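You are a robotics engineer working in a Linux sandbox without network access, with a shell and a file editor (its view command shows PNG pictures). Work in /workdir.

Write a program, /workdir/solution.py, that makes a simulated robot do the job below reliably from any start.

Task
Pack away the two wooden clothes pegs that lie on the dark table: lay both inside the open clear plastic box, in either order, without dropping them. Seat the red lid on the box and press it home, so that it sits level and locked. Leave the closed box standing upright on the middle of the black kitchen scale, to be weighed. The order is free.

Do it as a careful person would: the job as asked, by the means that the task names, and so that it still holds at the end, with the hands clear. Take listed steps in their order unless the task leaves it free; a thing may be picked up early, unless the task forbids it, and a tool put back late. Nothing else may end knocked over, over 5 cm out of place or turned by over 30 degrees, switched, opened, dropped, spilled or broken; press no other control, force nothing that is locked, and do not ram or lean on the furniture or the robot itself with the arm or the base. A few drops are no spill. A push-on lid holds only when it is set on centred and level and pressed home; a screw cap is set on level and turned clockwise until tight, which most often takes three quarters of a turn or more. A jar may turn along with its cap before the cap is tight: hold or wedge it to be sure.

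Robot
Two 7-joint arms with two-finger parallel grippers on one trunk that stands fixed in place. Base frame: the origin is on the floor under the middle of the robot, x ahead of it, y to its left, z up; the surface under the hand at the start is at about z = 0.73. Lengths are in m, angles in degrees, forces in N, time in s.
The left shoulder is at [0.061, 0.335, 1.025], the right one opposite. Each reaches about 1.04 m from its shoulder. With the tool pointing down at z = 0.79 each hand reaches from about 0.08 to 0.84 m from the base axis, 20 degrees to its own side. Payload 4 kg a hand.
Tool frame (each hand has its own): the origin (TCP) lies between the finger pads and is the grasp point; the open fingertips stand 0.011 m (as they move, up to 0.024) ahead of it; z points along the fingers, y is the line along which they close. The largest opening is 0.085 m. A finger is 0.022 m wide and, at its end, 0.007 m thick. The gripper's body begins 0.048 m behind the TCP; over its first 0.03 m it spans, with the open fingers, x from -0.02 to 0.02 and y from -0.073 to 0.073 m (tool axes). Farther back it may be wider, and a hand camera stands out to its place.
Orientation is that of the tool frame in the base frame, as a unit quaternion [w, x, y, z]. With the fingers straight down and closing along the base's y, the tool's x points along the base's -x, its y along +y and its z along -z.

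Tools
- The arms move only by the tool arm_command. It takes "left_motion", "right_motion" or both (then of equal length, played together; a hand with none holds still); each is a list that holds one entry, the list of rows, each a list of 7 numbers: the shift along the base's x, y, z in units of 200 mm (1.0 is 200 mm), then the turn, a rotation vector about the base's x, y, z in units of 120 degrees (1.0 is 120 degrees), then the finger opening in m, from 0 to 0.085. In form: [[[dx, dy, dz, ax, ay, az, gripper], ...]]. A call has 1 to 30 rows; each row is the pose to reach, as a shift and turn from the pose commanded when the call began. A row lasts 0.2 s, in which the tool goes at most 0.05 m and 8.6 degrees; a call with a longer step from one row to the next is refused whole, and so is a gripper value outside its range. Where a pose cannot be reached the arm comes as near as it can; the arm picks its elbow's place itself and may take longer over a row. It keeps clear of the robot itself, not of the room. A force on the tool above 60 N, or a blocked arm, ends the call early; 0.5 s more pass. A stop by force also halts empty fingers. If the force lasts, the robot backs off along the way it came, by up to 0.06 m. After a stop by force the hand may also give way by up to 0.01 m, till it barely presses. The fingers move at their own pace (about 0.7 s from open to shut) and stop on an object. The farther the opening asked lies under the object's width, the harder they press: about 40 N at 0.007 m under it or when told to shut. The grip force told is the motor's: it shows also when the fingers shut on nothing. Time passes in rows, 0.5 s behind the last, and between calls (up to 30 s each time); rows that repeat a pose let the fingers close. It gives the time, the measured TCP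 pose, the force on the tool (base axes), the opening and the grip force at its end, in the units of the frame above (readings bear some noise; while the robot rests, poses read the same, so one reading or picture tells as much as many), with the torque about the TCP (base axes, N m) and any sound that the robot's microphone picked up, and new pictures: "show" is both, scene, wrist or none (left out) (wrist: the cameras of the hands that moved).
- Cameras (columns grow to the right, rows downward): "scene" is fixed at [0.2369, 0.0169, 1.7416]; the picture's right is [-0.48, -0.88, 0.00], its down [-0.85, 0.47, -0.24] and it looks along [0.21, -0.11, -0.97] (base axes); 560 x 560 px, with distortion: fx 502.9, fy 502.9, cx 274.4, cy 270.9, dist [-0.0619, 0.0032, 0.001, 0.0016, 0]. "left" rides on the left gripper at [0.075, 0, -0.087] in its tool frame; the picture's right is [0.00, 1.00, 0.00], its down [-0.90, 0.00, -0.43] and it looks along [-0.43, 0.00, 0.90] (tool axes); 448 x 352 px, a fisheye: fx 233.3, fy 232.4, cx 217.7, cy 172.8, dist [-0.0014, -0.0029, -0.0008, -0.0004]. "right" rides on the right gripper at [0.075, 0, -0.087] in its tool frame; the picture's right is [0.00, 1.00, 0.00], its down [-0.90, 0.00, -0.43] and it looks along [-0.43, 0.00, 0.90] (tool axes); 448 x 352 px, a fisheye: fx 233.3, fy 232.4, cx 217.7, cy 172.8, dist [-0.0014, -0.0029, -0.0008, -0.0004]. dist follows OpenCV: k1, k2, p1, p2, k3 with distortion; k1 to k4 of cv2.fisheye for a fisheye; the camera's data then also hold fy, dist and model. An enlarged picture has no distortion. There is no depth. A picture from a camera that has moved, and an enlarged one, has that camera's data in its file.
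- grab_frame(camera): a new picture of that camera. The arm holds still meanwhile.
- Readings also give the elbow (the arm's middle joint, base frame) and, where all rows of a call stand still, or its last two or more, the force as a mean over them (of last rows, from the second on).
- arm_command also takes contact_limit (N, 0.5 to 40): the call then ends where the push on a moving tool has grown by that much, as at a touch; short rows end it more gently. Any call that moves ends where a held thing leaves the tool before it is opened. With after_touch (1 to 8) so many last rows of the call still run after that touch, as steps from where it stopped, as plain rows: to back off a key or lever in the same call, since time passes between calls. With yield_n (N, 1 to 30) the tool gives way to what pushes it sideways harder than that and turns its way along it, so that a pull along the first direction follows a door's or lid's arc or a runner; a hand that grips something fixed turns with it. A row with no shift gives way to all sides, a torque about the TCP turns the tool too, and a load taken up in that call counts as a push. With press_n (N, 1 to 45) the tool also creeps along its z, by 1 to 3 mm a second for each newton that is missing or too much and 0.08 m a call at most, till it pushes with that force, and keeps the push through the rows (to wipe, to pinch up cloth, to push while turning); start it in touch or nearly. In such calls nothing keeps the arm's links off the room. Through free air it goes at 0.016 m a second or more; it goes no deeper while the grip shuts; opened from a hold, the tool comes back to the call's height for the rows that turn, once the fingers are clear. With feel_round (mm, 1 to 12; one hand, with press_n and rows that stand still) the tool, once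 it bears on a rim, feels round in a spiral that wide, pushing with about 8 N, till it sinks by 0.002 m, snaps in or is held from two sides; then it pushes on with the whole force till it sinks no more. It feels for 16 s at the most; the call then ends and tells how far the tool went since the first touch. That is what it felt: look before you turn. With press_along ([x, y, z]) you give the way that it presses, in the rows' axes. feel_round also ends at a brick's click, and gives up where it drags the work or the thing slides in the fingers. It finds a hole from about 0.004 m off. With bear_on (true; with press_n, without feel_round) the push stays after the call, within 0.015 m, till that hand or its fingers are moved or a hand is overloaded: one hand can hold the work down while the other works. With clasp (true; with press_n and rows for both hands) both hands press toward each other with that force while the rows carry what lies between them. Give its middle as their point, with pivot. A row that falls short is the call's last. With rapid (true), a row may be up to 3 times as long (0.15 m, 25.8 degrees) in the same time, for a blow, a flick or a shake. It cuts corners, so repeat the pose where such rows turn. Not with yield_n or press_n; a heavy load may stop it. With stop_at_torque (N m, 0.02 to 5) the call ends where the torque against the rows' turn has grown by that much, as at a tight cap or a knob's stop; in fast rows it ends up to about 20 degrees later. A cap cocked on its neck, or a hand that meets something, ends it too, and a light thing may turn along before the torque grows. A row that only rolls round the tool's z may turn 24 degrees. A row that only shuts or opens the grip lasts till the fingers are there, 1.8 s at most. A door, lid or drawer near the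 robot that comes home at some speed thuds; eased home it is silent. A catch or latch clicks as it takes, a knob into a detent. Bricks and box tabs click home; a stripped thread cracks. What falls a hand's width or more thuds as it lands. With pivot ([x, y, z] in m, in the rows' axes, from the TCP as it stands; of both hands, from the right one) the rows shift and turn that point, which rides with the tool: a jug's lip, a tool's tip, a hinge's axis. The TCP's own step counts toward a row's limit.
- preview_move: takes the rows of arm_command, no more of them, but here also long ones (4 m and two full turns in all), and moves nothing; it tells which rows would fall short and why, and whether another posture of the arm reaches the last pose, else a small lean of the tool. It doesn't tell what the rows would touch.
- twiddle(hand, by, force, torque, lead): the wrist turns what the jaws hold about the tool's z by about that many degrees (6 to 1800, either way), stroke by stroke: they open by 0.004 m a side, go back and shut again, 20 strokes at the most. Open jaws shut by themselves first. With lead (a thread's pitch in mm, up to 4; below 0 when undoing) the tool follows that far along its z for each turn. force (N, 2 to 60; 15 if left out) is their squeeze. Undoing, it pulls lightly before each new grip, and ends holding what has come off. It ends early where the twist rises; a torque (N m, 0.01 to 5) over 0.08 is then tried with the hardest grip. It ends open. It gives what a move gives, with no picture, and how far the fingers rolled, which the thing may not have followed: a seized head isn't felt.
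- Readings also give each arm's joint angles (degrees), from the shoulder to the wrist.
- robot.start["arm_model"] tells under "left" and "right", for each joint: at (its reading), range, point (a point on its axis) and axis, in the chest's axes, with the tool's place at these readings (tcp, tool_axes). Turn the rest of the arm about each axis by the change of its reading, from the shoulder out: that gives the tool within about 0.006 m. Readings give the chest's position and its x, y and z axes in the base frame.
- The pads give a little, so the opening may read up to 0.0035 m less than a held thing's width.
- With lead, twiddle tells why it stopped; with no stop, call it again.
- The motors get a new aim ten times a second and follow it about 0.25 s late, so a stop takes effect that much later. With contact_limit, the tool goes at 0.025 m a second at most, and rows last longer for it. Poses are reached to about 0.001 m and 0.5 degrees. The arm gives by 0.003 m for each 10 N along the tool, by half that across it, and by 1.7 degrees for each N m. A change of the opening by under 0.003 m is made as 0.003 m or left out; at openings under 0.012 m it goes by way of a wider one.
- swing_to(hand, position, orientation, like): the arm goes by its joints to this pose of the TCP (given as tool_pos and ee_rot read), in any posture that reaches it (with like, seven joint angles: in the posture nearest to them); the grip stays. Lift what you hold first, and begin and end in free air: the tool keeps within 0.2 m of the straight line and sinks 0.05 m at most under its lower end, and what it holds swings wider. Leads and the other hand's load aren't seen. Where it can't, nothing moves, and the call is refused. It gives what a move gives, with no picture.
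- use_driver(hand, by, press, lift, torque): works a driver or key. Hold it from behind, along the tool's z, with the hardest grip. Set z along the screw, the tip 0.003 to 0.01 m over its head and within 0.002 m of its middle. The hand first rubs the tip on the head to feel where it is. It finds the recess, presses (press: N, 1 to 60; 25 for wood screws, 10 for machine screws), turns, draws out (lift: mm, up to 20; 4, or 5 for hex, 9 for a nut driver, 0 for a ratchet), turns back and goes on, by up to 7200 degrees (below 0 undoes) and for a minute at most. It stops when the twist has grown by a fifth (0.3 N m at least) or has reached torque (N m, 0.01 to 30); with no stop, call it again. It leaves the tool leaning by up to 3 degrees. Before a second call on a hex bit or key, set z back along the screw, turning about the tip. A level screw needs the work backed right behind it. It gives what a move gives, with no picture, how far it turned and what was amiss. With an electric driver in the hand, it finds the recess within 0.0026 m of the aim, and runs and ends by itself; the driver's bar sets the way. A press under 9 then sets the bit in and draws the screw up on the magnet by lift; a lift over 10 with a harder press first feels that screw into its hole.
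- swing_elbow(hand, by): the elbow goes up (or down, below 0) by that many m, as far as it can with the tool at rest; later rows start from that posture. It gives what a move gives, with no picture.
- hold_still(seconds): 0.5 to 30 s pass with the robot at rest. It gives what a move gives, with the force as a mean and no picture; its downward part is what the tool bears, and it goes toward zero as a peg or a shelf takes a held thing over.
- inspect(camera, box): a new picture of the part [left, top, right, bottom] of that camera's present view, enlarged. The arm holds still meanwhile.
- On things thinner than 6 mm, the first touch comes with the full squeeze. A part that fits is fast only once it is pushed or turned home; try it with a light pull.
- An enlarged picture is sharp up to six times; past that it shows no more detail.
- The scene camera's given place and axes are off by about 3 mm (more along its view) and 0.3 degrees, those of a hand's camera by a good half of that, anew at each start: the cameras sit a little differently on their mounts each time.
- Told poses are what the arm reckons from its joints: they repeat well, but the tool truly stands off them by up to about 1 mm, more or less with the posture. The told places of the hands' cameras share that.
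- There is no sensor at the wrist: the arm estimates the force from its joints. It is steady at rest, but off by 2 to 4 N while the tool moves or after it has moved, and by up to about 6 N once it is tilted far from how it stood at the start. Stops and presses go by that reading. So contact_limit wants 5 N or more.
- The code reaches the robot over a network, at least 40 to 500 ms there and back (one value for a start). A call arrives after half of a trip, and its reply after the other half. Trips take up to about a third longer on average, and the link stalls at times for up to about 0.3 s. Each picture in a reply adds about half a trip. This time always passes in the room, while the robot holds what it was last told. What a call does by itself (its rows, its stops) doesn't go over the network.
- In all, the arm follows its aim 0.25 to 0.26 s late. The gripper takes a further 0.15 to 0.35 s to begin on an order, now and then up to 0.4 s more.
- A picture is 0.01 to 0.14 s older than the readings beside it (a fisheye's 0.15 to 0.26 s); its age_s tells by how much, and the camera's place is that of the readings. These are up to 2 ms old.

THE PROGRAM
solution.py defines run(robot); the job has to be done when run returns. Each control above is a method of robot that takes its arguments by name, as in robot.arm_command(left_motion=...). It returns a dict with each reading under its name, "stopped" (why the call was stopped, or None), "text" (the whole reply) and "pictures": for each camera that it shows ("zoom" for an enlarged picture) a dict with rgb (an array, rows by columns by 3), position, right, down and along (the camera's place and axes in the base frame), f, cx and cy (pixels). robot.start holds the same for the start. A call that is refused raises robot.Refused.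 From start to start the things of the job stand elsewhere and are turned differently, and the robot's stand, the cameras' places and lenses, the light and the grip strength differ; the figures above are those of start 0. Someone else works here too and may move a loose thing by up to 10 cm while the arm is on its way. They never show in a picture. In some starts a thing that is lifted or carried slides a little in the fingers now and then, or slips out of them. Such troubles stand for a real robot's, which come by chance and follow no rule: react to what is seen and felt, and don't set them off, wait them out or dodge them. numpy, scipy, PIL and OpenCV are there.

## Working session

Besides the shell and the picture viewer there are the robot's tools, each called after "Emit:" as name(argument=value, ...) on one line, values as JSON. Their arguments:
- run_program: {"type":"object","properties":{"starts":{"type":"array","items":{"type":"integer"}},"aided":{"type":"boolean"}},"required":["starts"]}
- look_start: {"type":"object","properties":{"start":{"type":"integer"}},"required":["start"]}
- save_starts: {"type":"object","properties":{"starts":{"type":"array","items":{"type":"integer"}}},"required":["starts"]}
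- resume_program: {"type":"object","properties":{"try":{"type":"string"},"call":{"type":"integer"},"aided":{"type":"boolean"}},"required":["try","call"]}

Start 0 reads:
time_s: 0.0
left_tool_pos: [0.5364, 0.0846, 1.021]
left_ee_rot: [-0.001, 0.0, 1.0, 0.0]
left_force: [0.0, 0.0, 0.0]
left_moment: [0.0, 0.0, 0.0]
left_width: 0.085
left_grip_force: 0.0
left_joint angles: [12.5, 35.4, -28.4, 65.8, 16.1, 82.7, 141.6]
left_elbow: [0.297, 0.2841, 1.3699]
right_tool_pos: [0.4712, -0.2709, 1.0689]
right_ee_rot: [0.0, 0.002, 1.0, 0.0]
right_force: [0.0, 0.0, 0.0]
right_moment: [0.0, 0.0, 0.0]
right_width: 0.085
right_grip_force: 0.1
right_joint angles: [-37.7, 34.1, -80.0, 83.7, 33.5, 89.7, 139.3]
right_elbow: [0.236, -0.4798, 1.3769]
chest position: [-0.0001, 0.0001, 1.0249]
chest axes: [[1.0, -0.0004, 0.0], [0.0004, 1.0, 0.0], [0.0, 0.0, 1.0]]
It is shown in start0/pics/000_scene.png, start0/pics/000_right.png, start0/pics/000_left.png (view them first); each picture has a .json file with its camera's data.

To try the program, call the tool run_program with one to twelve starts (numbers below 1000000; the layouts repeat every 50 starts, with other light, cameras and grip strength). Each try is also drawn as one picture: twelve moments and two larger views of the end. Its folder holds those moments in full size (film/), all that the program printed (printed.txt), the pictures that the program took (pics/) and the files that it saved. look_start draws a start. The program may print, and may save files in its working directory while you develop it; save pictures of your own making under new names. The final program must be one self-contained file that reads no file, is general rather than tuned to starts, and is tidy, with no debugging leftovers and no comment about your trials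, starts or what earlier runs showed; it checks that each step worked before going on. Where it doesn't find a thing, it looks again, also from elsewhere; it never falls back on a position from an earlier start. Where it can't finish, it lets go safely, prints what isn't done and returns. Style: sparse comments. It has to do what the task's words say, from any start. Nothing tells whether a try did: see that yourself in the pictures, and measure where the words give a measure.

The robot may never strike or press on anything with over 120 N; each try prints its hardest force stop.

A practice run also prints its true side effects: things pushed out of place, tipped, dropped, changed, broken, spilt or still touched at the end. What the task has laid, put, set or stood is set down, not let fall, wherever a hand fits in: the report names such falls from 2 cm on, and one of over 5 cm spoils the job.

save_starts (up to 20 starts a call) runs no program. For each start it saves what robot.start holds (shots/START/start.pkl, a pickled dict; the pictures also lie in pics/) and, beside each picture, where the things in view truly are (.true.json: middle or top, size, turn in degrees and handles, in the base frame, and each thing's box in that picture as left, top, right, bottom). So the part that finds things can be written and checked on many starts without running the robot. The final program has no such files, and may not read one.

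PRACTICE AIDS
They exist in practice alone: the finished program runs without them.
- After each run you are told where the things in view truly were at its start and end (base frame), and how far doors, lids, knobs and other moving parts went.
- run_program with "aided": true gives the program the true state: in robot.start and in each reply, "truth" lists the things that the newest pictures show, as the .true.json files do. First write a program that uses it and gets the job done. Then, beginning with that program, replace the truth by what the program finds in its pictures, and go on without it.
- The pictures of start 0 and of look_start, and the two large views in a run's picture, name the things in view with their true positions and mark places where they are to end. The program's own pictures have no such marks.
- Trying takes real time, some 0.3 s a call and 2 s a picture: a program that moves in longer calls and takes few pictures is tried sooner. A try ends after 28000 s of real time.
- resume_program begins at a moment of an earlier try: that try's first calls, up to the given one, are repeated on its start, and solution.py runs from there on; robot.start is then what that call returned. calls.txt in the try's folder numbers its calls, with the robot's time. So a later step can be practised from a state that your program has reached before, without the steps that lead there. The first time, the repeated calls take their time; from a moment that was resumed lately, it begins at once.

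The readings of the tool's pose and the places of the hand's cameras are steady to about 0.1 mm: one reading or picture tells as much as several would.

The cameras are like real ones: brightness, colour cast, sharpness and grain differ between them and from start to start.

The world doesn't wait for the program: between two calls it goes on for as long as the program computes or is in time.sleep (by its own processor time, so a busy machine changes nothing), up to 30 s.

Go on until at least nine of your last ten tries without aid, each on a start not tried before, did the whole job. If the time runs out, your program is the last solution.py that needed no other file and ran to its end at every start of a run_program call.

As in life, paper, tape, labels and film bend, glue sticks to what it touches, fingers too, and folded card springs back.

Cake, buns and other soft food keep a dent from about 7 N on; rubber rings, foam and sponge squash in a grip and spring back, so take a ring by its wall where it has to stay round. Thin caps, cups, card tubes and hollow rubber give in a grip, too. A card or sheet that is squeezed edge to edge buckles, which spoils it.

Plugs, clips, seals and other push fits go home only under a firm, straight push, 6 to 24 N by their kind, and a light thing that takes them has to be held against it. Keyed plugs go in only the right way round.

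```bash
cd /workdir && ls -laR . | head -50 && cat start0/pics/*.json; nproc; python3 -c "import cv2,scipy,numpy;print(cv2.__version__,scipy.__version__,numpy.__version__)"
```

```text
.:
total 16
drwxr-xr-x  4 agent agent 4096 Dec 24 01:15 .
drwxr-xr-x 22 root  root  4096 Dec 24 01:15 ..
drwxr-xr-x  2 agent agent 4096 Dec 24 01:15 pics
drwxr-xr-x  3 agent agent 4096 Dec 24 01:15 start0

./pics:
total 8
drwxr-xr-x 2 agent agent 4096 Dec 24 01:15 .
drwxr-xr-x 4 agent agent 4096 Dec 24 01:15 ..

./start0:
total 12
drwxr-xr-x 3 agent agent 4096 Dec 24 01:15 .
drwxr-xr-x 4 agent agent 4096 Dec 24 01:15 ..
drwxr-xr-x 2 agent agent 4096 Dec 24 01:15 pics

./start0/pics:
total 852
drwxr-xr-x 2 agent agent   4096 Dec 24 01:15 .
drwxr-xr-x 3 agent agent   4096 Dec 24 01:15 ..
-rw-r--r-- 1 agent agent    274 Jan  1  1970 000_left.json
-rw-r--r-- 1 agent agent 228709 Jan  1  1970 000_left.png
-rw-r--r-- 1 agent agent    275 Jan  1  1970 000_right.json
-rw-r--r-- 1 agent agent 203168 Jan  1  1970 000_right.png
-rw-r--r-- 1 agent agent    275 Jan  1  1970 000_scene.json
-rw-r--r-- 1 agent agent 413732 Jan  1  1970 000_scene.png
{"position": [0.4617, 0.0847, 1.1086], "right": [-0.0006, 1.0, 0.0005], "down": [0.9032, 0.0003, 0.4293], "along": [0.4293, 0.0008, -0.9032], "f": 233.3, "cx": 217.7, "cy": 172.8, "fy": 232.4, "dist": [-0.0014, -0.0029, -0.0008, -0.0004], "model": "fisheye", "age_s": 0.181}{"position": [0.396, -0.2715, 1.1564], "right": [0.0013, 1.0, -0.0003], "down": [0.9025, -0.001, 0.4308], "along": [0.4308, -0.0009, -0.9025], "f": 233.3, "cx": 217.7, "cy": 172.8, "fy": 232.4, "dist": [-0.0014, -0.0029, -0.0008, -0.0004], "model": "fisheye", "age_s": 0.239}{"position": [0.2369, 0.0169, 1.7416], "right": [-0.4797, -0.8774, 0.0], "down": [-0.8524, 0.466, -0.2372], "along": [0.2081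, -0.1138, -0.9715], "f": 502.9, "cx": 274.4, "cy": 270.9, "fy": 502.9, "dist": [-0.0619, 0.0032, 0.001, 0.0016, 0], "model": "radial", "age_s": 0.071}2
4.12.0 1.16.1 2.3.5
```

View /workdir/start0/pics/000_scene.png

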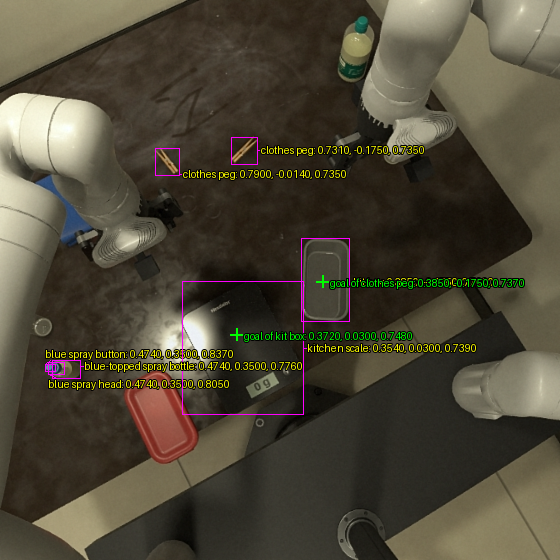

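View /workdir/start0/pics/000_right.png

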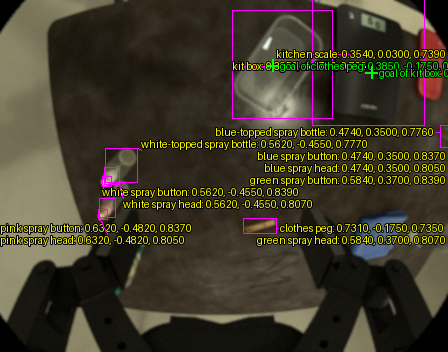

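View /workdir/start0/pics/000_left.png

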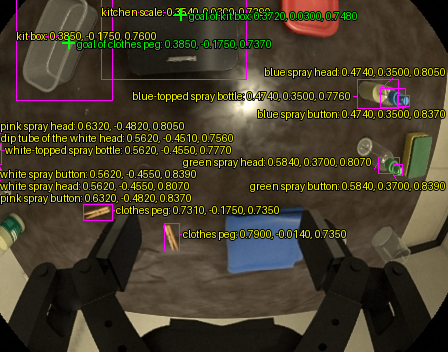

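Emit:
save_starts(starts=[0,1,2,3,4,5,6,7,8,9,10,11,12,13,14,15,16,17,18,19])

```text
shots/0: start.pkl, pics/000_scene.true.json, pics/000_right.true.json, pics/000_left.true.json
shots/1: start.pkl, pics/000_scene.true.json, pics/000_right.true.json, pics/000_left.true.json
shots/2: start.pkl, pics/000_scene.true.json, pics/000_right.true.json, pics/000_left.true.json
shots/3: start.pkl, pics/000_scene.true.json, pics/000_right.true.json, pics/000_left.true.json
shots/4: start.pkl, pics/000_scene.true.json, pics/000_right.true.json, pics/000_left.true.json
shots/5: start.pkl, pics/000_scene.true.json, pics/000_right.true.json, pics/000_left.true.json
shots/6: start.pkl, pics/000_scene.true.json, pics/000_right.true.json, pics/000_left.true.json
shots/7: start.pkl, pics/000_scene.true.json, pics/000_right.true.json, pics/000_left.true.json
shots/8: start.pkl, pics/000_scene.true.json, pics/000_right.true.json, pics/000_left.true.json
shots/9: start.pkl, pics/000_scene.true.json, pics/000_right.true.json, pics/000_left.true.json
shots/10: start.pkl, pics/000_scene.true.json, pics/000_right.true.json, pics/000_left.true.json
shots/11: start.pkl, pics/000_scene.true.json, pics/000_right.true.json, pics/000_left.true.json
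shots/12: start.pkl, pics/000_scene.true.json, pics/000_right.true.json, pics/000_left.true.json
shots/13: start.pkl, pics/000_scene.true.json, pics/000_right.true.json, pics/000_left.true.json
shots/14: start.pkl, pics/000_scene.true.json, pics/000_right.true.json, pics/000_left.true.json
shots/15: start.pkl, pics/000_scene.true.json, pics/000_right.true.json, pics/000_left.true.json
shots/16: start.pkl, pics/000_scene.true.json, pics/000_right.true.json, pics/000_left.true.json
shots/17: start.pkl, pics/000_scene.true.json, pics/000_right.true.json, pics/000_left.true.json
shots/18: start.pkl, pics/000_scene.true.json, pics/000_right.true.json, pics/000_left.true.json
shots/19: start.pkl, pics/000_scene.true.json, pics/000_right.true.json, pics/000_left.true.json
```

```bash
cd /workdir && ls -R shots/0 && cat shots/0/pics/000_scene.true.json && python3 -c "
import pickle
s=pickle.load(open('shots/0/start.pkl','rb'))
for k,v in s.items():
    if k=='pictures':
        for c,p in v.items():
            print(c,{a:(b.shape if a=='rgb' else b) for a,b in p.items()})
    else: print(k,repr(v))
"
```

```text
shots/0:
pics
start.pkl

shots/0/pics:
000_left.json
000_left.png
000_left.true.json
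000_right.json
000_right.png
000_right.true.json
000_scene.json
000_scene.png
000_scene.true.json
{"time_s": 0.0, "things": [{"name": "clothes peg", "centre": [0.79, -0.014, 0.735], "size": [0.072, 0.012, 0.01], "yaw": -171.0, "tilt": 0, "foot_top_z": [0.73, 0.74], "box": [155, 148, 179, 175]}, {"name": "kit box", "centre": [0.385, -0.175, 0.76], "size": [0.162, 0.09, 0.061], "yaw": -32.0, "tilt": 0, "foot_top_z": [0.73, 0.791], "box": [301, 238, 349, 321]}, {"name": "clothes peg", "centre": [0.731, -0.175, 0.735], "size": [0.072, 0.012, 0.01], "yaw": 109.0, "tilt": 0, "foot_top_z": [0.73, 0.74], "box": [231, 137, 257, 164]}, {"name": "kitchen scale pan", "top": [0.372, 0.03, 0.748], "size": [0.146, 0.14], "yaw": -90.0}, {"name": "white spray button", "centre": [0.562, -0.455, 0.839], "handles": [[0.562, -0.455, 0.845]], "moves": "slides", "axis": [0.0, 0.0, -1.0], "now": -0.0, "shut_open": [0.0, 0.005]}, {"name": "white spray head", "centre": [0.562, -0.455, 0.807], "size": [0.021, 0.021, 0.051], "yaw": 70.0, "tilt": 0, "foot_top_z": [0.782, 0.833]}, {"name": "blue spray button", "centre": [0.474, 0.35, 0.837], "handles": [[0.474, 0.35, 0.843]], "moves": "slides", "axis": [0.0, 0.0, -1.0], "now": -0.0, "shut_open": [0.0, 0.005], "box": [45, 364, 55, 371]}, {"name": "blue spray head", "centre": [0.474, 0.35, 0.805], "size": [0.021, 0.021, 0.051], "yaw": 0.0, "tilt": 0, "foot_top_z": [0.78, 0.831], "box": [48, 362, 64, 374]}, {"name": "kitchen scale", "centre": [0.354, 0.03, 0.739], "size": [0.17, 0.22, 0.018], "yaw": -90.0, "tilt": 0, "foot_top_z": [0.73, 0.748], "box": [182, 281, 303, 414]}, {"name": "green spray button", "centre": [0.584, 0.37, 0.839], "handles": [[0.584, 0.37, 0.845]], "moves": "slides", "axis": [0.0, 0.0, -1.0], "now": -0.0, "shut_open": [0.0, 0.005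]}, {"name": "green spray head", "centre": [0.584, 0.37, 0.807], "size": [0.021, 0.021, 0.051], "yaw": -120.0, "tilt": 0, "foot_top_z": [0.782, 0.833]}, {"name": "pink spray button", "centre": [0.632, -0.482, 0.837], "handles": [[0.632, -0.482, 0.843]], "moves": "slides", "axis": [0.0, 0.0, -1.0], "now": -0.0, "shut_open": [0.0, 0.005]}, {"name": "pink spray head", "centre": [0.632, -0.482, 0.805], "size": [0.021, 0.021, 0.051], "yaw": -140.0, "tilt": 0, "foot_top_z": [0.78, 0.831]}, {"name": "white-topped spray bottle", "centre": [0.562, -0.455, 0.777], "size": [0.038, 0.038, 0.094], "yaw": 70.0, "tilt": 0, "foot_top_z": [0.73, 0.824]}, {"name": "blue-topped spray bottle", "centre": [0.474, 0.35, 0.776], "size": [0.032, 0.032, 0.092], "yaw": 0.0, "tilt": 0, "foot_top_z": [0.73, 0.822], "box": [52, 360, 80, 378]}, {"name": "dip tube of the white head", "centre": [0.562, -0.451, 0.756], "moves": "turns", "axis": [0.98, 0.17, 0.0], "pivot": [0.562, -0.455, 0.782], "now": -0.1, "shut_open": [-32.0, 32.0]}]}stopped None
text 'time_s: 0.0\nleft_tool_pos: [0.5364, 0.0846, 1.021]\nleft_ee_rot: [-0.001, 0.0, 1.0, 0.0]\nleft_force: [0.0, 0.0, 0.0]\nleft_moment: [0.0, 0.0, 0.0]\nleft_width: 0.085\nleft_grip_force: 0.0\nleft_joint angles: [12.5, 35.4, -28.4, 65.8, 16.1, 82.7, 141.6]\nleft_elbow: [0.297, 0.2841, 1.3699]\nright_tool_pos: [0.4712, -0.2709, 1.0689]\nright_ee_rot: [0.0, 0.002, 1.0, 0.0]\nright_force: [0.0, 0.0, 0.0]\nright_moment: [0.0, 0.0, 0.0]\nright_width: 0.085\nright_grip_force: 0.1\nright_joint angles: [-37.7, 34.1, -80.0, 83.7, 33.5, 89.7, 139.3]\nright_elbow: [0.236, -0.4798, 1.3769]\nchest position: [-0.0001, 0.0001, 1.0249]\nchest axes: [[1.0, -0.0004, 0.0], [0.0004, 1.0, 0.0], [0.0, 0.0, 1.0]]'
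time_s 0.0
left_tool_pos [0.5364, 0.0846, 1.021]
left_ee_rot [-0.001, 0.0, 1.0, 0.0]
left_force [0.0, 0.0, 0.0]
left_moment [0.0, 0.0, 0.0]
left_width 0.085
left_grip_force 0.0
left_joint angles [12.5, 35.4, -28.4, 65.8, 16.1, 82.7, 141.6]
left_elbow [0.297, 0.2841, 1.3699]
right_tool_pos [0.4712, -0.2709, 1.0689]
right_ee_rot [0.0, 0.002, 1.0, 0.0]
right_force [0.0, 0.0, 0.0]
right_moment [0.0, 0.0, 0.0]
right_width 0.085
right_grip_force 0.1
right_joint angles [-37.7, 34.1, -80.0, 83.7, 33.5, 89.7, 139.3]
right_elbow [0.236, -0.4798, 1.3769]
chest position [-0.0001, 0.0001, 1.0249]
chest axes [[1.0, -0.0004, 0.0], [0.0004, 1.0, 0.0], [0.0, 0.0, 1.0]]
scene {'position': array([0.2369, 0.0169, 1.7416]), 'right': array([-0.4797, -0.8774,  0.    ]), 'down': array([-0.8524,  0.466 , -0.2372]), 'along': array([ 0.2081, -0.1138, -0.9715]), 'f': 502.9, 'cx': 274.4, 'cy': 270.9, 'fy': 502.9, 'dist': array([-0.0619,  0.0032,  0.001 ,  0.0016,  0.    ]), 'model': 'radial', 'age_s': 0.071, 'rgb': (560, 560, 3)}
right {'position': array([ 0.396 , -0.2715,  1.1564]), 'right': array([ 1.3e-03,  1.0e+00, -3.0e-04]), 'down': array([ 0.9025, -0.001 ,  0.4308]), 'along': array([ 4.308e-01, -9.000e-04, -9.025e-01]), 'f': 233.3, 'cx': 217.7, 'cy': 172.8, 'fy': 232.4, 'dist': array([-0.0014, -0.0029, -0.0008, -0.0004]), 'model': 'fisheye', 'age_s': 0.239, 'rgb': (352, 448, 3)}
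left {'position': array([0.4617, 0.0847, 1.1086]), 'right': array([-6.e-04,  1.e+00,  5.e-04]), 'down': array([9.032e-01, 3.000e-04, 4.293e-01]), 'along': array([ 4.293e-01,  8.000e-04, -9.032e-01]), 'f': 233.3, 'cx': 217.7, 'cy': 172.8, 'fy': 232.4, 'dist': array([-0.0014, -0.0029, -0.0008, -0.0004]), 'model': 'fisheye', 'age_s': 0.181, 'rgb': (352, 448, 3)}
arm_model {'left': {'at': [12.51, 35.38, -28.41, 65.77, 16.08, 82.65, 141.56], 'range': [[-175.0, 175.0], [-126.0, 126.0], [-175.0, 175.0], [2.0, 145.0], [-175.0, 175.0], [-117.0, 117.0], [-175.0, 175.0]], 'point': [[0.06, 0.33, -0.1284], [0.0612, 0.3352, 0.0], [0.1815, 0.3151, 0.1715], [0.2968, 0.2838, 0.3448], [0.455, 0.1503, 0.3195], [0.5371, 0.0848, 0.3057], [0.5366, 0.0848, 0.1383]], 'axis': [[0.0, 0.0, -1.0], [0.2166, 0.9763, 0.0], [0.5653, -0.1254, 0.8153], [0.5692, 0.7747, -0.2755], [0.7764, -0.6167, -0.1299], [0.6219, 0.7831, -0.0008], [-0.0021, 0.0006, -1.0]], 'slides': [False, False, False, False, False, False, False], 'tcp': [0.5364, 0.0849, -0.0038], 'tool_axes': [[-1.0, 0.0003, 0.0021], [0.0003, 1.0, 0.0006], [-0.0021, 0.0006, -1.0]]}, 'right': {'at': [-37.7, 34.14, -80.05, 83.69, 33.55, 89.71, 139.33], 'range': [[-175.0, 175.0], [-126.0, 126.0], [-175.0, 175.0], [2.0, 145.0], [-175.0, 175.0], [-117.0, 117.0], [-175.0, 175.0]], 'point': [[0.06, -0.33, -0.1284], [0.0567, -0.3343, 0.0], [0.1462, -0.4115, 0.1741], [0.2362, -0.4797, 0.3518], [0.3912, -0.3401, 0.3541], [0.4716, -0.2712, 0.3536], [0.4714, -0.2711, 0.1861]], 'axis': [[0.0, 0.0, 1.0], [0.6115, 0.7912, 0.0], [-0.444, 0.3432, -0.8277], [-0.5393, 0.6353, 0.5528], [-0.76, -0.6499, 0.0055], [-0.6499, 0.76, 0.0001], [0.0005, 0.0002, 1.0]], 'slides': [False, False, False, False, False, False, False], 'tcp': [0.4713, -0.2711, 0.0441], 'tool_axes': [[-1.0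, 0.0023, 0.0005], [0.0023, 1.0, -0.0002], [-0.0005, -0.0002, -1.0]]}}
```

Emit:
save_starts(starts=[20,21,22,23,24,25,26,27,28,29,30,31,32,33,34,35,36,37,38,39])

```text
shots/20: start.pkl, pics/000_scene.true.json, pics/000_right.true.json, pics/000_left.true.json
shots/21: start.pkl, pics/000_scene.true.json, pics/000_right.true.json, pics/000_left.true.json
shots/22: start.pkl, pics/000_scene.true.json, pics/000_right.true.json, pics/000_left.true.json
shots/23: start.pkl, pics/000_scene.true.json, pics/000_right.true.json, pics/000_left.true.json
shots/24: start.pkl, pics/000_scene.true.json, pics/000_right.true.json, pics/000_left.true.json
shots/25: start.pkl, pics/000_scene.true.json, pics/000_right.true.json, pics/000_left.true.json
shots/26: start.pkl, pics/000_scene.true.json, pics/000_right.true.json, pics/000_left.true.json
shots/27: start.pkl, pics/000_scene.true.json, pics/000_right.true.json, pics/000_left.true.json
shots/28: start.pkl, pics/000_scene.true.json, pics/000_right.true.json, pics/000_left.true.json
shots/29: start.pkl, pics/000_scene.true.json, pics/000_right.true.json, pics/000_left.true.json
shots/30: start.pkl, pics/000_scene.true.json, pics/000_right.true.json, pics/000_left.true.json
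shots/31: start.pkl, pics/000_scene.true.json, pics/000_right.true.json, pics/000_left.true.json
shots/32: start.pkl, pics/000_scene.true.json, pics/000_right.true.json, pics/000_left.true.json
shots/33: start.pkl, pics/000_scene.true.json, pics/000_right.true.json, pics/000_left.true.json
shots/34: start.pkl, pics/000_scene.true.json, pics/000_right.true.json, pics/000_left.true.json
shots/35: start.pkl, pics/000_scene.true.json, pics/000_right.true.json, pics/000_left.true.json
shots/36: start.pkl, pics/000_scene.true.json, pics/000_right.true.json, pics/000_left.true.json
shots/37: start.pkl, pics/000_scene.true.json, pics/000_right.true.json, pics/000_left.true.json
shots/38: start.pkl, pics/000_scene.true.json, pics/000_right.true.json, pics/000_left.true.json
shots/39: start.pkl, pics/000_scene.true.json, pics/000_right.true.json, pics/000_left.true.json
```

Emit:
save_starts(starts=[40,41,42,43,44,45,46,47,48,49])

```text
shots/40: start.pkl, pics/000_scene.true.json, pics/000_right.true.json, pics/000_left.true.json
shots/41: start.pkl, pics/000_scene.true.json, pics/000_right.true.json, pics/000_left.true.json
shots/42: start.pkl, pics/000_scene.true.json, pics/000_right.true.json, pics/000_left.true.json
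shots/43: start.pkl, pics/000_scene.true.json, pics/000_right.true.json, pics/000_left.true.json
shots/44: start.pkl, pics/000_scene.true.json, pics/000_right.true.json, pics/000_left.true.json
shots/45: start.pkl, pics/000_scene.true.json, pics/000_right.true.json, pics/000_left.true.json
shots/46: start.pkl, pics/000_scene.true.json, pics/000_right.true.json, pics/000_left.true.json
shots/47: start.pkl, pics/000_scene.true.json, pics/000_right.true.json, pics/000_left.true.json
shots/48: start.pkl, pics/000_scene.true.json, pics/000_right.true.json, pics/000_left.true.json
shots/49: start.pkl, pics/000_scene.true.json, pics/000_right.true.json, pics/000_left.true.json
```

```bash
cd /workdir && mkdir -p dev && cat > dev/summ.py <<'E'
import json,pickle,numpy as np,cv2
names=set()
ims=[]
for i in range(50):
    s=pickle.load(open(f'shots/{i}/start.pkl','rb'))
    T={}
    for c in ['scene','left','right']:
        for t in json.load(open(f'shots/{i}/pics/000_{c}.true.json'))['things']:
            T[(t['name'],tuple(t.get('centre',t.get('top'))))]=t
            names.add(t['name'])
    o=f'{i:2d} '
    for (n,c),t in sorted(T.items()):
        if 'spray' in n or 'tube' in n: continue
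        o+=f"{n[-7:]}:{c} {t.get('yaw')} "
        if i<3: o+=str(t['size'])
    print(o)
    ims.append(s['pictures']['scene']['rgb'])
print(names)
for k in range(0,50,9):
    g=ims[k:k+9]; g+= [np.zeros_like(ims[0])]*(9-len(g))
    cv2.imwrite(f'dev/m{k}.png',np.vstack([np.hstack(g[r*3:r*3+3]) for r in range(3)])[:,:,::-1])
E
python3 dev/summ.py
```

```text
 0 hes peg:(0.731, -0.175, 0.735) 109.0 [0.072, 0.012, 0.01]hes peg:(0.79, -0.014, 0.735) -171.0 [0.072, 0.012, 0.01]kit box:(0.385, -0.175, 0.76) -32.0 [0.162, 0.09, 0.061]n scale:(0.354, 0.03, 0.739) -90.0 [0.17, 0.22, 0.018]ale pan:(0.372, 0.03, 0.748) -90.0 [0.146, 0.14]Traceback (most recent call last):
  File "/workdir/dev/summ.py", line 15, in <module>
    if i<3: o+=str(t['size'])
                   ~^^^^^^^^
KeyError: 'size'
```

View /workdir/dev/m0.png

```text
The path /workdir/dev/m0.png does not exist. Please provide a valid path.
```

```bash
cd /workdir && sed -i "s/str(t\['size'\])/str(t.get('size'))/" dev/summ.py && python3 dev/summ.py
```

```text
 0 hes peg:(0.731, -0.175, 0.735) 109.0 [0.072, 0.012, 0.01]hes peg:(0.79, -0.014, 0.735) -171.0 [0.072, 0.012, 0.01]kit box:(0.385, -0.175, 0.76) -32.0 [0.162, 0.09, 0.061]n scale:(0.354, 0.03, 0.739) -90.0 [0.17, 0.22, 0.018]ale pan:(0.372, 0.03, 0.748) -90.0 [0.146, 0.14]
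 1 hes peg:(0.36, -0.086, 0.735) -165.0 [0.072, 0.012, 0.01]hes peg:(0.581, -0.375, 0.735) -76.0 [0.072, 0.012, 0.01]kit box:(0.569, -0.237, 0.76) 43.0 [0.162, 0.09, 0.061]n scale:(0.402, 0.03, 0.739) -90.0 [0.17, 0.22, 0.018]ale pan:(0.42, 0.03, 0.748) -90.0 [0.146, 0.14] button:(0.316, -0.025, 0.749) None Nonelid:(0.36, 0.23, 0.738) 180.0 [0.17, 0.098, 0.017]
 2 hes peg:(0.717, -0.006, 0.735) 87.0 [0.072, 0.012, 0.01]hes peg:(0.943, -0.024, 0.735) 114.0 [0.072, 0.012, 0.01]kit box:(0.361, -0.28, 0.76) -58.0 [0.162, 0.09, 0.061]n scale:(0.51, -0.02, 0.739) -90.0 [0.17, 0.22, 0.018]ale pan:(0.528, -0.02, 0.748) -90.0 [0.146, 0.14] button:(0.424, -0.075, 0.749) None Nonelid:(0.31, 0.18, 0.738) 180.0 [0.17, 0.098, 0.017]
 3 hes peg:(0.607, 0.023, 0.735) 175.0 hes peg:(0.612, -0.283, 0.735) -159.0 kit box:(0.444, -0.227, 0.76) 151.0 n scale:(0.446, 0.03, 0.739) -90.0 ale pan:(0.464, 0.03, 0.748) -90.0  button:(0.36, -0.025, 0.749) None lid:(0.41, 0.23, 0.738) 180.0 
 4 hes peg:(0.585, -0.244, 0.735) 63.0 hes peg:(0.831, 0.044, 0.735) 64.0  bottle:(0.844, -0.489, 0.893) None kit box:(0.36, -0.274, 0.76) -86.0 n scale:(0.449, 0.03, 0.739) -90.0 ale pan:(0.467, 0.03, 0.748) -90.0  button:(0.363, -0.025, 0.749) None 
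 5 hes peg:(0.768, 0.018, 0.735) 166.0 hes peg:(0.82, -0.215, 0.735) -91.0 kit box:(0.561, -0.257, 0.76) -84.0 n scale:(0.406, 0.08, 0.739) -90.0 ale pan:(0.424, 0.08, 0.748) -90.0  button:(0.32, 0.025, 0.749) None lid:(0.31, 0.28, 0.738) 180.0 
 6 hes peg:(0.506, -0.044, 0.735) 176.0 hes peg:(0.696, 0.007, 0.735) -149.0 kit box:(0.646, -0.085, 0.76) -2.0 n scale:(0.41, 0.08, 0.739) -90.0 ale pan:(0.428, 0.08, 0.748) -90.0  button:(0.324, 0.025, 0.749) None lid:(0.36, 0.28, 0.738) 180.0 
 7 hes peg:(0.52, -0.067, 0.735) -102.0 hes peg:(0.804, -0.086, 0.735) 98.0  bottle:(0.794, -0.439, 0.893) None kit box:(0.412, -0.324, 0.76) 13.0 n scale:(0.528, 0.08, 0.739) -90.0 ale pan:(0.546, 0.08, 0.748) -90.0  button:(0.442, 0.025, 0.749) None 
 8 hes peg:(0.645, -0.195, 0.735) 93.0 hes peg:(0.766, -0.183, 0.735) -29.0 kit box:(0.525, -0.181, 0.76) 48.0 n scale:(0.534, 0.03, 0.739) -90.0 ale pan:(0.552, 0.03, 0.748) -90.0  button:(0.448, -0.025, 0.749) None lid:(0.36, 0.23, 0.738) 180.0 
 9 hes peg:(0.647, -0.091, 0.735) -155.0 hes peg:(0.811, -0.082, 0.735) 63.0 kit box:(0.496, -0.239, 0.76) 77.0 n scale:(0.439, -0.02, 0.739) -90.0 ale pan:(0.457, -0.02, 0.748) -90.0  button:(0.353, -0.075, 0.749) None lid:(0.36, 0.18, 0.738) 180.0 
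10 hes peg:(0.579, -0.222, 0.735) 76.0 hes peg:(0.622, -0.105, 0.735) -171.0 kit box:(0.455, -0.228, 0.76) -116.0 n scale:(0.617, 0.03, 0.739) -90.0 ale pan:(0.635, 0.03, 0.748) -90.0  button:(0.531, -0.025, 0.749) None lid:(0.41, 0.23, 0.738) 180.0 
11 hes peg:(0.675, -0.147, 0.735) 156.0 hes peg:(0.965, 0.117, 0.735) 167.0 kit box:(0.797, -0.182, 0.76) -77.0 n scale:(0.55, 0.127, 0.739) -90.0 ale pan:(0.568, 0.127, 0.748) -90.0  button:(0.464, 0.072, 0.749) None lid:(0.41, 0.28, 0.738) 180.0 
12 hes peg:(0.573, -0.243, 0.735) -68.0 hes peg:(0.751, 0.069, 0.735) 48.0 kit box:(0.443, -0.29, 0.76) 142.0 ale pan:(0.568, -0.001, 0.748) -90.0  button:(0.464, -0.056, 0.749) None sponge:(0.69, 0.52, 0.746) None 
13 hes peg:(0.643, 0.08, 0.735) 134.0 hes peg:(0.809, 0.051, 0.735) 37.0 kit box:(0.697, -0.153, 0.76) 21.0 n scale:(0.459, 0.08, 0.739) -90.0 ale pan:(0.477, 0.08, 0.748) -90.0  button:(0.373, 0.025, 0.749) None lid:(0.36, 0.28, 0.738) 180.0 
14 hes peg:(0.588, -0.349, 0.735) 19.0 hes peg:(0.873, 0.059, 0.735) 34.0 kit box:(0.569, -0.146, 0.76) -90.0 n scale:(0.464, 0.08, 0.739) -90.0 ale pan:(0.482, 0.08, 0.748) -90.0  button:(0.378, 0.025, 0.749) None lid:(0.36, 0.28, 0.738) 180.0 
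15 hes peg:(0.581, -0.318, 0.735) 12.0 hes peg:(0.647, -0.209, 0.735) -111.0 kit box:(0.427, -0.147, 0.76) 4.0 n scale:(0.406, 0.03, 0.739) -90.0 ale pan:(0.424, 0.03, 0.748) -90.0  button:(0.32, -0.025, 0.749) None lid:(0.36, 0.23, 0.738) 180.0 
16 hes peg:(0.585, -0.408, 0.735) -68.0 hes peg:(0.912, -0.155, 0.735) -48.0 kit box:(0.573, -0.223, 0.76) 86.0 n scale:(0.487, -0.02, 0.739) -90.0 ale pan:(0.505, -0.02, 0.748) -90.0  button:(0.401, -0.075, 0.749) None lid:(0.31, 0.18, 0.738) 180.0 
17 hes peg:(0.969, 0.105, 0.735) 39.0 hes peg:(0.992, -0.239, 0.735) -19.0 kit box:(0.477, -0.311, 0.76) 83.0 ale pan:(0.595, 0.08, 0.748) -90.0 sponge:(0.64, 0.57, 0.746) None 
18 hes peg:(0.836, -0.251, 0.735) 32.0 hes peg:(0.932, -0.075, 0.735) 139.0  bottle:(0.844, -0.489, 0.893) None kit box:(0.406, -0.302, 0.76) 123.0 n scale:(0.584, 0.03, 0.739) -90.0 ale pan:(0.602, 0.03, 0.748) -90.0  button:(0.498, -0.025, 0.749) None 
19 hes peg:(0.705, -0.07, 0.735) -165.0 hes peg:(0.921, -0.214, 0.735) -161.0 kit box:(0.559, -0.257, 0.76) -139.0 n scale:(0.572, 0.08, 0.739) -90.0 ale pan:(0.59, 0.08, 0.748) -90.0  button:(0.486, 0.025, 0.749) None lid:(0.36, 0.28, 0.738) -180.0 
20 hes peg:(0.512, -0.183, 0.735) -176.0 hes peg:(0.856, -0.186, 0.735) -108.0 kit box:(0.469, -0.315, 0.76) -81.0 n scale:(0.461, -0.02, 0.739) -90.0 ale pan:(0.479, -0.02, 0.748) -90.0  button:(0.375, -0.075, 0.749) None lid:(0.41, 0.18, 0.738) 180.0 
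21 hes peg:(0.747, -0.255, 0.735) 173.0 hes peg:(0.864, -0.157, 0.735) 164.0 kit box:(0.632, -0.138, 0.76) -20.0 n scale:(0.573, 0.08, 0.739) -90.0 ale pan:(0.591, 0.08, 0.748) -90.0  button:(0.487, 0.025, 0.749) None 
22 hes peg:(0.771, -0.228, 0.735) 113.0 hes peg:(0.807, -0.097, 0.735) -5.0 kit box:(0.411, -0.3, 0.76) 149.0 n scale:(0.443, 0.03, 0.739) -90.0 ale pan:(0.461, 0.03, 0.748) -90.0  button:(0.357, -0.025, 0.749) None 
23 hes peg:(0.872, -0.059, 0.735) 19.0 hes peg:(0.947, -0.258, 0.735) 92.0 kit box:(0.481, -0.263, 0.76) 52.0 n scale:(0.55, 0.11, 0.739) -90.0 ale pan:(0.568, 0.11, 0.748) -90.0  button:(0.464, 0.055, 0.749) None lid:(0.41, 0.28, 0.738) 180.0 
24 hes peg:(0.814, -0.117, 0.735) -173.0 hes peg:(0.971, -0.193, 0.735) -74.0 kit box:(0.607, -0.238, 0.76) -156.0 n scale:(0.627, -0.02, 0.739) -90.0 ale pan:(0.645, -0.02, 0.748) -90.0  button:(0.541, -0.075, 0.749) None lid:(0.41, 0.18, 0.738) 180.0 
25 hes peg:(0.603, -0.013, 0.735) -48.0 hes peg:(0.632, 0.133, 0.735) 29.0 kit box:(0.494, -0.313, 0.76) 76.0 n scale:(0.428, 0.08, 0.739) -90.0 ale pan:(0.446, 0.08, 0.748) -90.0  button:(0.342, 0.025, 0.749) None lid:(0.36, 0.28, 0.738) 180.0 
26 hes peg:(0.892, 0.064, 0.735) 117.0 hes peg:(0.983, 0.085, 0.735) -84.0 kit box:(0.541, -0.142, 0.76) -162.0 n scale:(0.583, 0.08, 0.739) -90.0 ale pan:(0.601, 0.08, 0.748) -90.0  button:(0.497, 0.025, 0.749) None lid:(0.41, 0.28, 0.738) -180.0 
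27 hes peg:(0.768, 0.008, 0.735) -62.0 hes peg:(0.925, -0.095, 0.735) -67.0 kit box:(0.456, -0.214, 0.76) 137.0 n scale:(0.494, 0.08, 0.739) -90.0 ale pan:(0.512, 0.08, 0.748) -90.0  button:(0.408, 0.025, 0.749) None lid:(0.41, 0.28, 0.738) 180.0 
28 hes peg:(0.526, -0.065, 0.735) -113.0 hes peg:(0.831, -0.158, 0.735) 44.0 kit box:(0.331, -0.205, 0.76) 59.0 n scale:(0.45, 0.071, 0.739) -90.0 ale pan:(0.468, 0.071, 0.748) -90.0  button:(0.364, 0.016, 0.749) None lid:(0.31, 0.23, 0.738) 180.0 
29 hes peg:(0.685, -0.014, 0.735) 124.0 hes peg:(0.72, -0.238, 0.735) -122.0 kit box:(0.556, -0.285, 0.76) -151.0 n scale:(0.408, -0.02, 0.739) -90.0 ale pan:(0.426, -0.02, 0.748) -90.0  button:(0.322, -0.075, 0.749) None lid:(0.36, 0.18, 0.738) 180.0 
30 hes peg:(0.71, -0.185, 0.735) -22.0 hes peg:(0.777, -0.363, 0.735) -24.0 kit box:(0.454, -0.378, 0.76) 67.0 n scale:(0.544, -0.02, 0.739) -90.0 ale pan:(0.562, -0.02, 0.748) -90.0  button:(0.458, -0.075, 0.749) None lid:(0.36, 0.18, 0.738) 180.0 
31 hes peg:(0.659, -0.256, 0.735) 96.0 hes peg:(0.836, -0.06, 0.735) -30.0  bottle:(0.794, -0.489, 0.893) None kit box:(0.542, -0.275, 0.76) -26.0 ale pan:(0.468, -0.003, 0.748) -90.0  button:(0.364, -0.058, 0.749) None eal cap:(0.794, -0.489, 0.883) 160.0 
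32 hes peg:(0.712, -0.189, 0.735) 88.0 hes peg:(0.849, 0.005, 0.735) 145.0  bottle:(0.844, -0.439, 0.893) None kit box:(0.367, -0.333, 0.76) -47.0 n scale:(0.455, 0.08, 0.739) -90.0 ale pan:(0.473, 0.08, 0.748) -90.0  button:(0.369, 0.025, 0.749) None 
33 hes peg:(0.677, -0.137, 0.735) 162.0 hes peg:(0.745, -0.01, 0.735) -29.0  duster:(0.849, 0.185, 0.741) None kit box:(0.498, -0.174, 0.76) 133.0 n scale:(0.529, 0.03, 0.739) -90.0 ale pan:(0.547, 0.03, 0.748) -90.0  button:(0.443, -0.025, 0.749) None lid:(0.36, 0.23, 0.738) 180.0 
34 hes peg:(0.51, -0.394, 0.735) 78.0 hes peg:(0.823, -0.135, 0.735) 70.0 kit box:(0.447, -0.242, 0.76) -41.0 n scale:(0.449, 0.03, 0.739) -90.0 ale pan:(0.467, 0.03, 0.748) -90.0  button:(0.363, -0.025, 0.749) None lid:(0.41, 0.23, 0.738) 180.0 
35 hes peg:(0.681, 0.046, 0.735) 48.0 hes peg:(0.772, -0.074, 0.735) 81.0 kit box:(0.433, -0.235, 0.76) 128.0 n scale:(0.393, 0.08, 0.739) -90.0 ale pan:(0.411, 0.08, 0.748) -90.0  button:(0.307, 0.025, 0.749) None lid:(0.36, 0.28, 0.738) 180.0 
36 hes peg:(0.566, -0.124, 0.735) 53.0 hes peg:(0.73, 0.045, 0.735) 45.0 kit box:(0.366, -0.29, 0.76) -49.0 ale pan:(0.403, -0.02, 0.748) -90.0 
37 hes peg:(0.683, -0.387, 0.735) 113.0 hes peg:(0.942, 0.017, 0.735) -179.0 kit box:(0.501, -0.187, 0.76) -72.0 n scale:(0.576, 0.03, 0.739) -90.0 ale pan:(0.594, 0.03, 0.748) -90.0  button:(0.49, -0.025, 0.749) None 
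38 hes peg:(0.674, 0.142, 0.735) 55.0 hes peg:(0.891, -0.014, 0.735) 80.0 kit box:(0.502, -0.179, 0.76) -25.0 n scale:(0.487, 0.08, 0.739) -90.0 ale pan:(0.505, 0.08, 0.748) -90.0  button:(0.401, 0.025, 0.749) None lid:(0.31, 0.28, 0.738) 180.0 
39 hes peg:(0.624, -0.24, 0.735) 20.0 hes peg:(0.766, -0.008, 0.735) -143.0  bottle:(0.794, -0.489, 0.893) None kit box:(0.758, -0.354, 0.76) 31.0 ale pan:(0.551, 0.03, 0.748) -90.0 sponge:(0.59, 0.52, 0.746) None 
40 hes peg:(0.579, -0.014, 0.735) 178.0 hes peg:(0.718, -0.157, 0.735) -164.0 kit box:(0.58, -0.294, 0.76) 20.0 n scale:(0.407, 0.03, 0.739) -90.0 ale pan:(0.425, 0.03, 0.748) -90.0  button:(0.321, -0.025, 0.749) None lid:(0.36, 0.23, 0.738) 180.0 
41 hes peg:(0.61, -0.086, 0.735) 170.0 hes peg:(0.626, 0.024, 0.735) 88.0 kit box:(0.451, -0.304, 0.76) -22.0 n scale:(0.412, 0.03, 0.739) -90.0 ale pan:(0.43, 0.03, 0.748) -90.0  button:(0.326, -0.025, 0.749) None lid:(0.36, 0.23, 0.738) 180.0 
42 hes peg:(0.761, -0.164, 0.735) 102.0 hes peg:(0.844, -0.005, 0.735) -28.0 kit box:(0.535, -0.206, 0.76) -12.0 n scale:(0.5, 0.078, 0.739) -90.0 ale pan:(0.518, 0.078, 0.748) -90.0  button:(0.414, 0.023, 0.749) None lid:(0.36, 0.23, 0.738) 180.0 
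43 hes peg:(0.779, -0.161, 0.735) -62.0 hes peg:(0.891, -0.227, 0.735) 61.0 kit box:(0.501, -0.334, 0.76) -52.0 n scale:(0.5, -0.055, 0.739) -90.0 ale pan:(0.518, -0.055, 0.748) -90.0  button:(0.414, -0.11, 0.749) None 
44 hes peg:(0.377, -0.246, 0.735) -172.0 hes peg:(0.577, -0.019, 0.735) -17.0 kit box:(0.409, -0.149, 0.76) 0.0 n scale:(0.408, 0.03, 0.739) -90.0 ale pan:(0.426, 0.03, 0.748) -90.0  button:(0.322, -0.025, 0.749) None lid:(0.36, 0.23, 0.738) 180.0 
45 hes peg:(0.703, 0.092, 0.735) 146.0 hes peg:(0.795, -0.233, 0.735) 136.0 kit box:(0.504, -0.166, 0.76) -112.0 ale pan:(0.399, 0.08, 0.748) -90.0 
46 hes peg:(0.552, -0.08, 0.735) -143.0 hes peg:(0.788, -0.168, 0.735) -81.0  bottle:(0.844, -0.439, 0.893) None kit box:(0.668, -0.213, 0.76) -21.0 n scale:(0.5, 0.11, 0.739) -90.0 ale pan:(0.518, 0.11, 0.748) -90.0  button:(0.414, 0.055, 0.749) None 
47 hes peg:(0.901, 0.012, 0.735) -1.0 hes peg:(0.953, -0.196, 0.735) 67.0  bottle:(0.894, -0.439, 0.893) None kit box:(0.66, -0.267, 0.76) -136.0 ale pan:(0.63, 0.08, 0.748) -90.0  button:(0.526, 0.025, 0.749) None eal cap:(0.894, -0.439, 0.883) 160.0 
48 hes peg:(0.582, -0.355, 0.735) 100.0 hes peg:(0.782, -0.036, 0.735) -110.0 kit box:(0.531, -0.212, 0.76) 53.0 n scale:(0.5, -0.005, 0.739) -90.0 ale pan:(0.518, -0.005, 0.748) -90.0  button:(0.414, -0.06, 0.749) None lid:(0.36, 0.23, 0.738) 180.0 
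49 hes peg:(0.685, -0.196, 0.735) 4.0 hes peg:(0.722, -0.285, 0.735) -17.0 kit box:(0.55, -0.379, 0.76) -163.0 n scale:(0.616, -0.02, 0.739) -90.0 ale pan:(0.634, -0.02, 0.748) -90.0  button:(0.53, -0.075, 0.749) None lid:(0.41, 0.18, 0.738) -180.0 
{'dip tube of the pink head', 'green spray button', 'sponge', 'dip tube of the purple head', 'purple-topped spray bottle', 'kitchen scale tare button', 'folded duster', 'purple spray head', 'dip tube of the white head', 'white spray head', 'kit box', 'pink-topped spray bottle', 'teal cap', 'flip lid of the solution bottle', 'kitchen scale', 'white-topped spray bottle', 'blue-topped spray bottle', 'blue spray head', 'white spray button', 'blue spray button', 'green-topped spray bottle', 'purple spray button', 'pink spray button', 'lid', 'clothes peg', 'pink spray head', 'kitchen scale pan', 'green spray head'}
```

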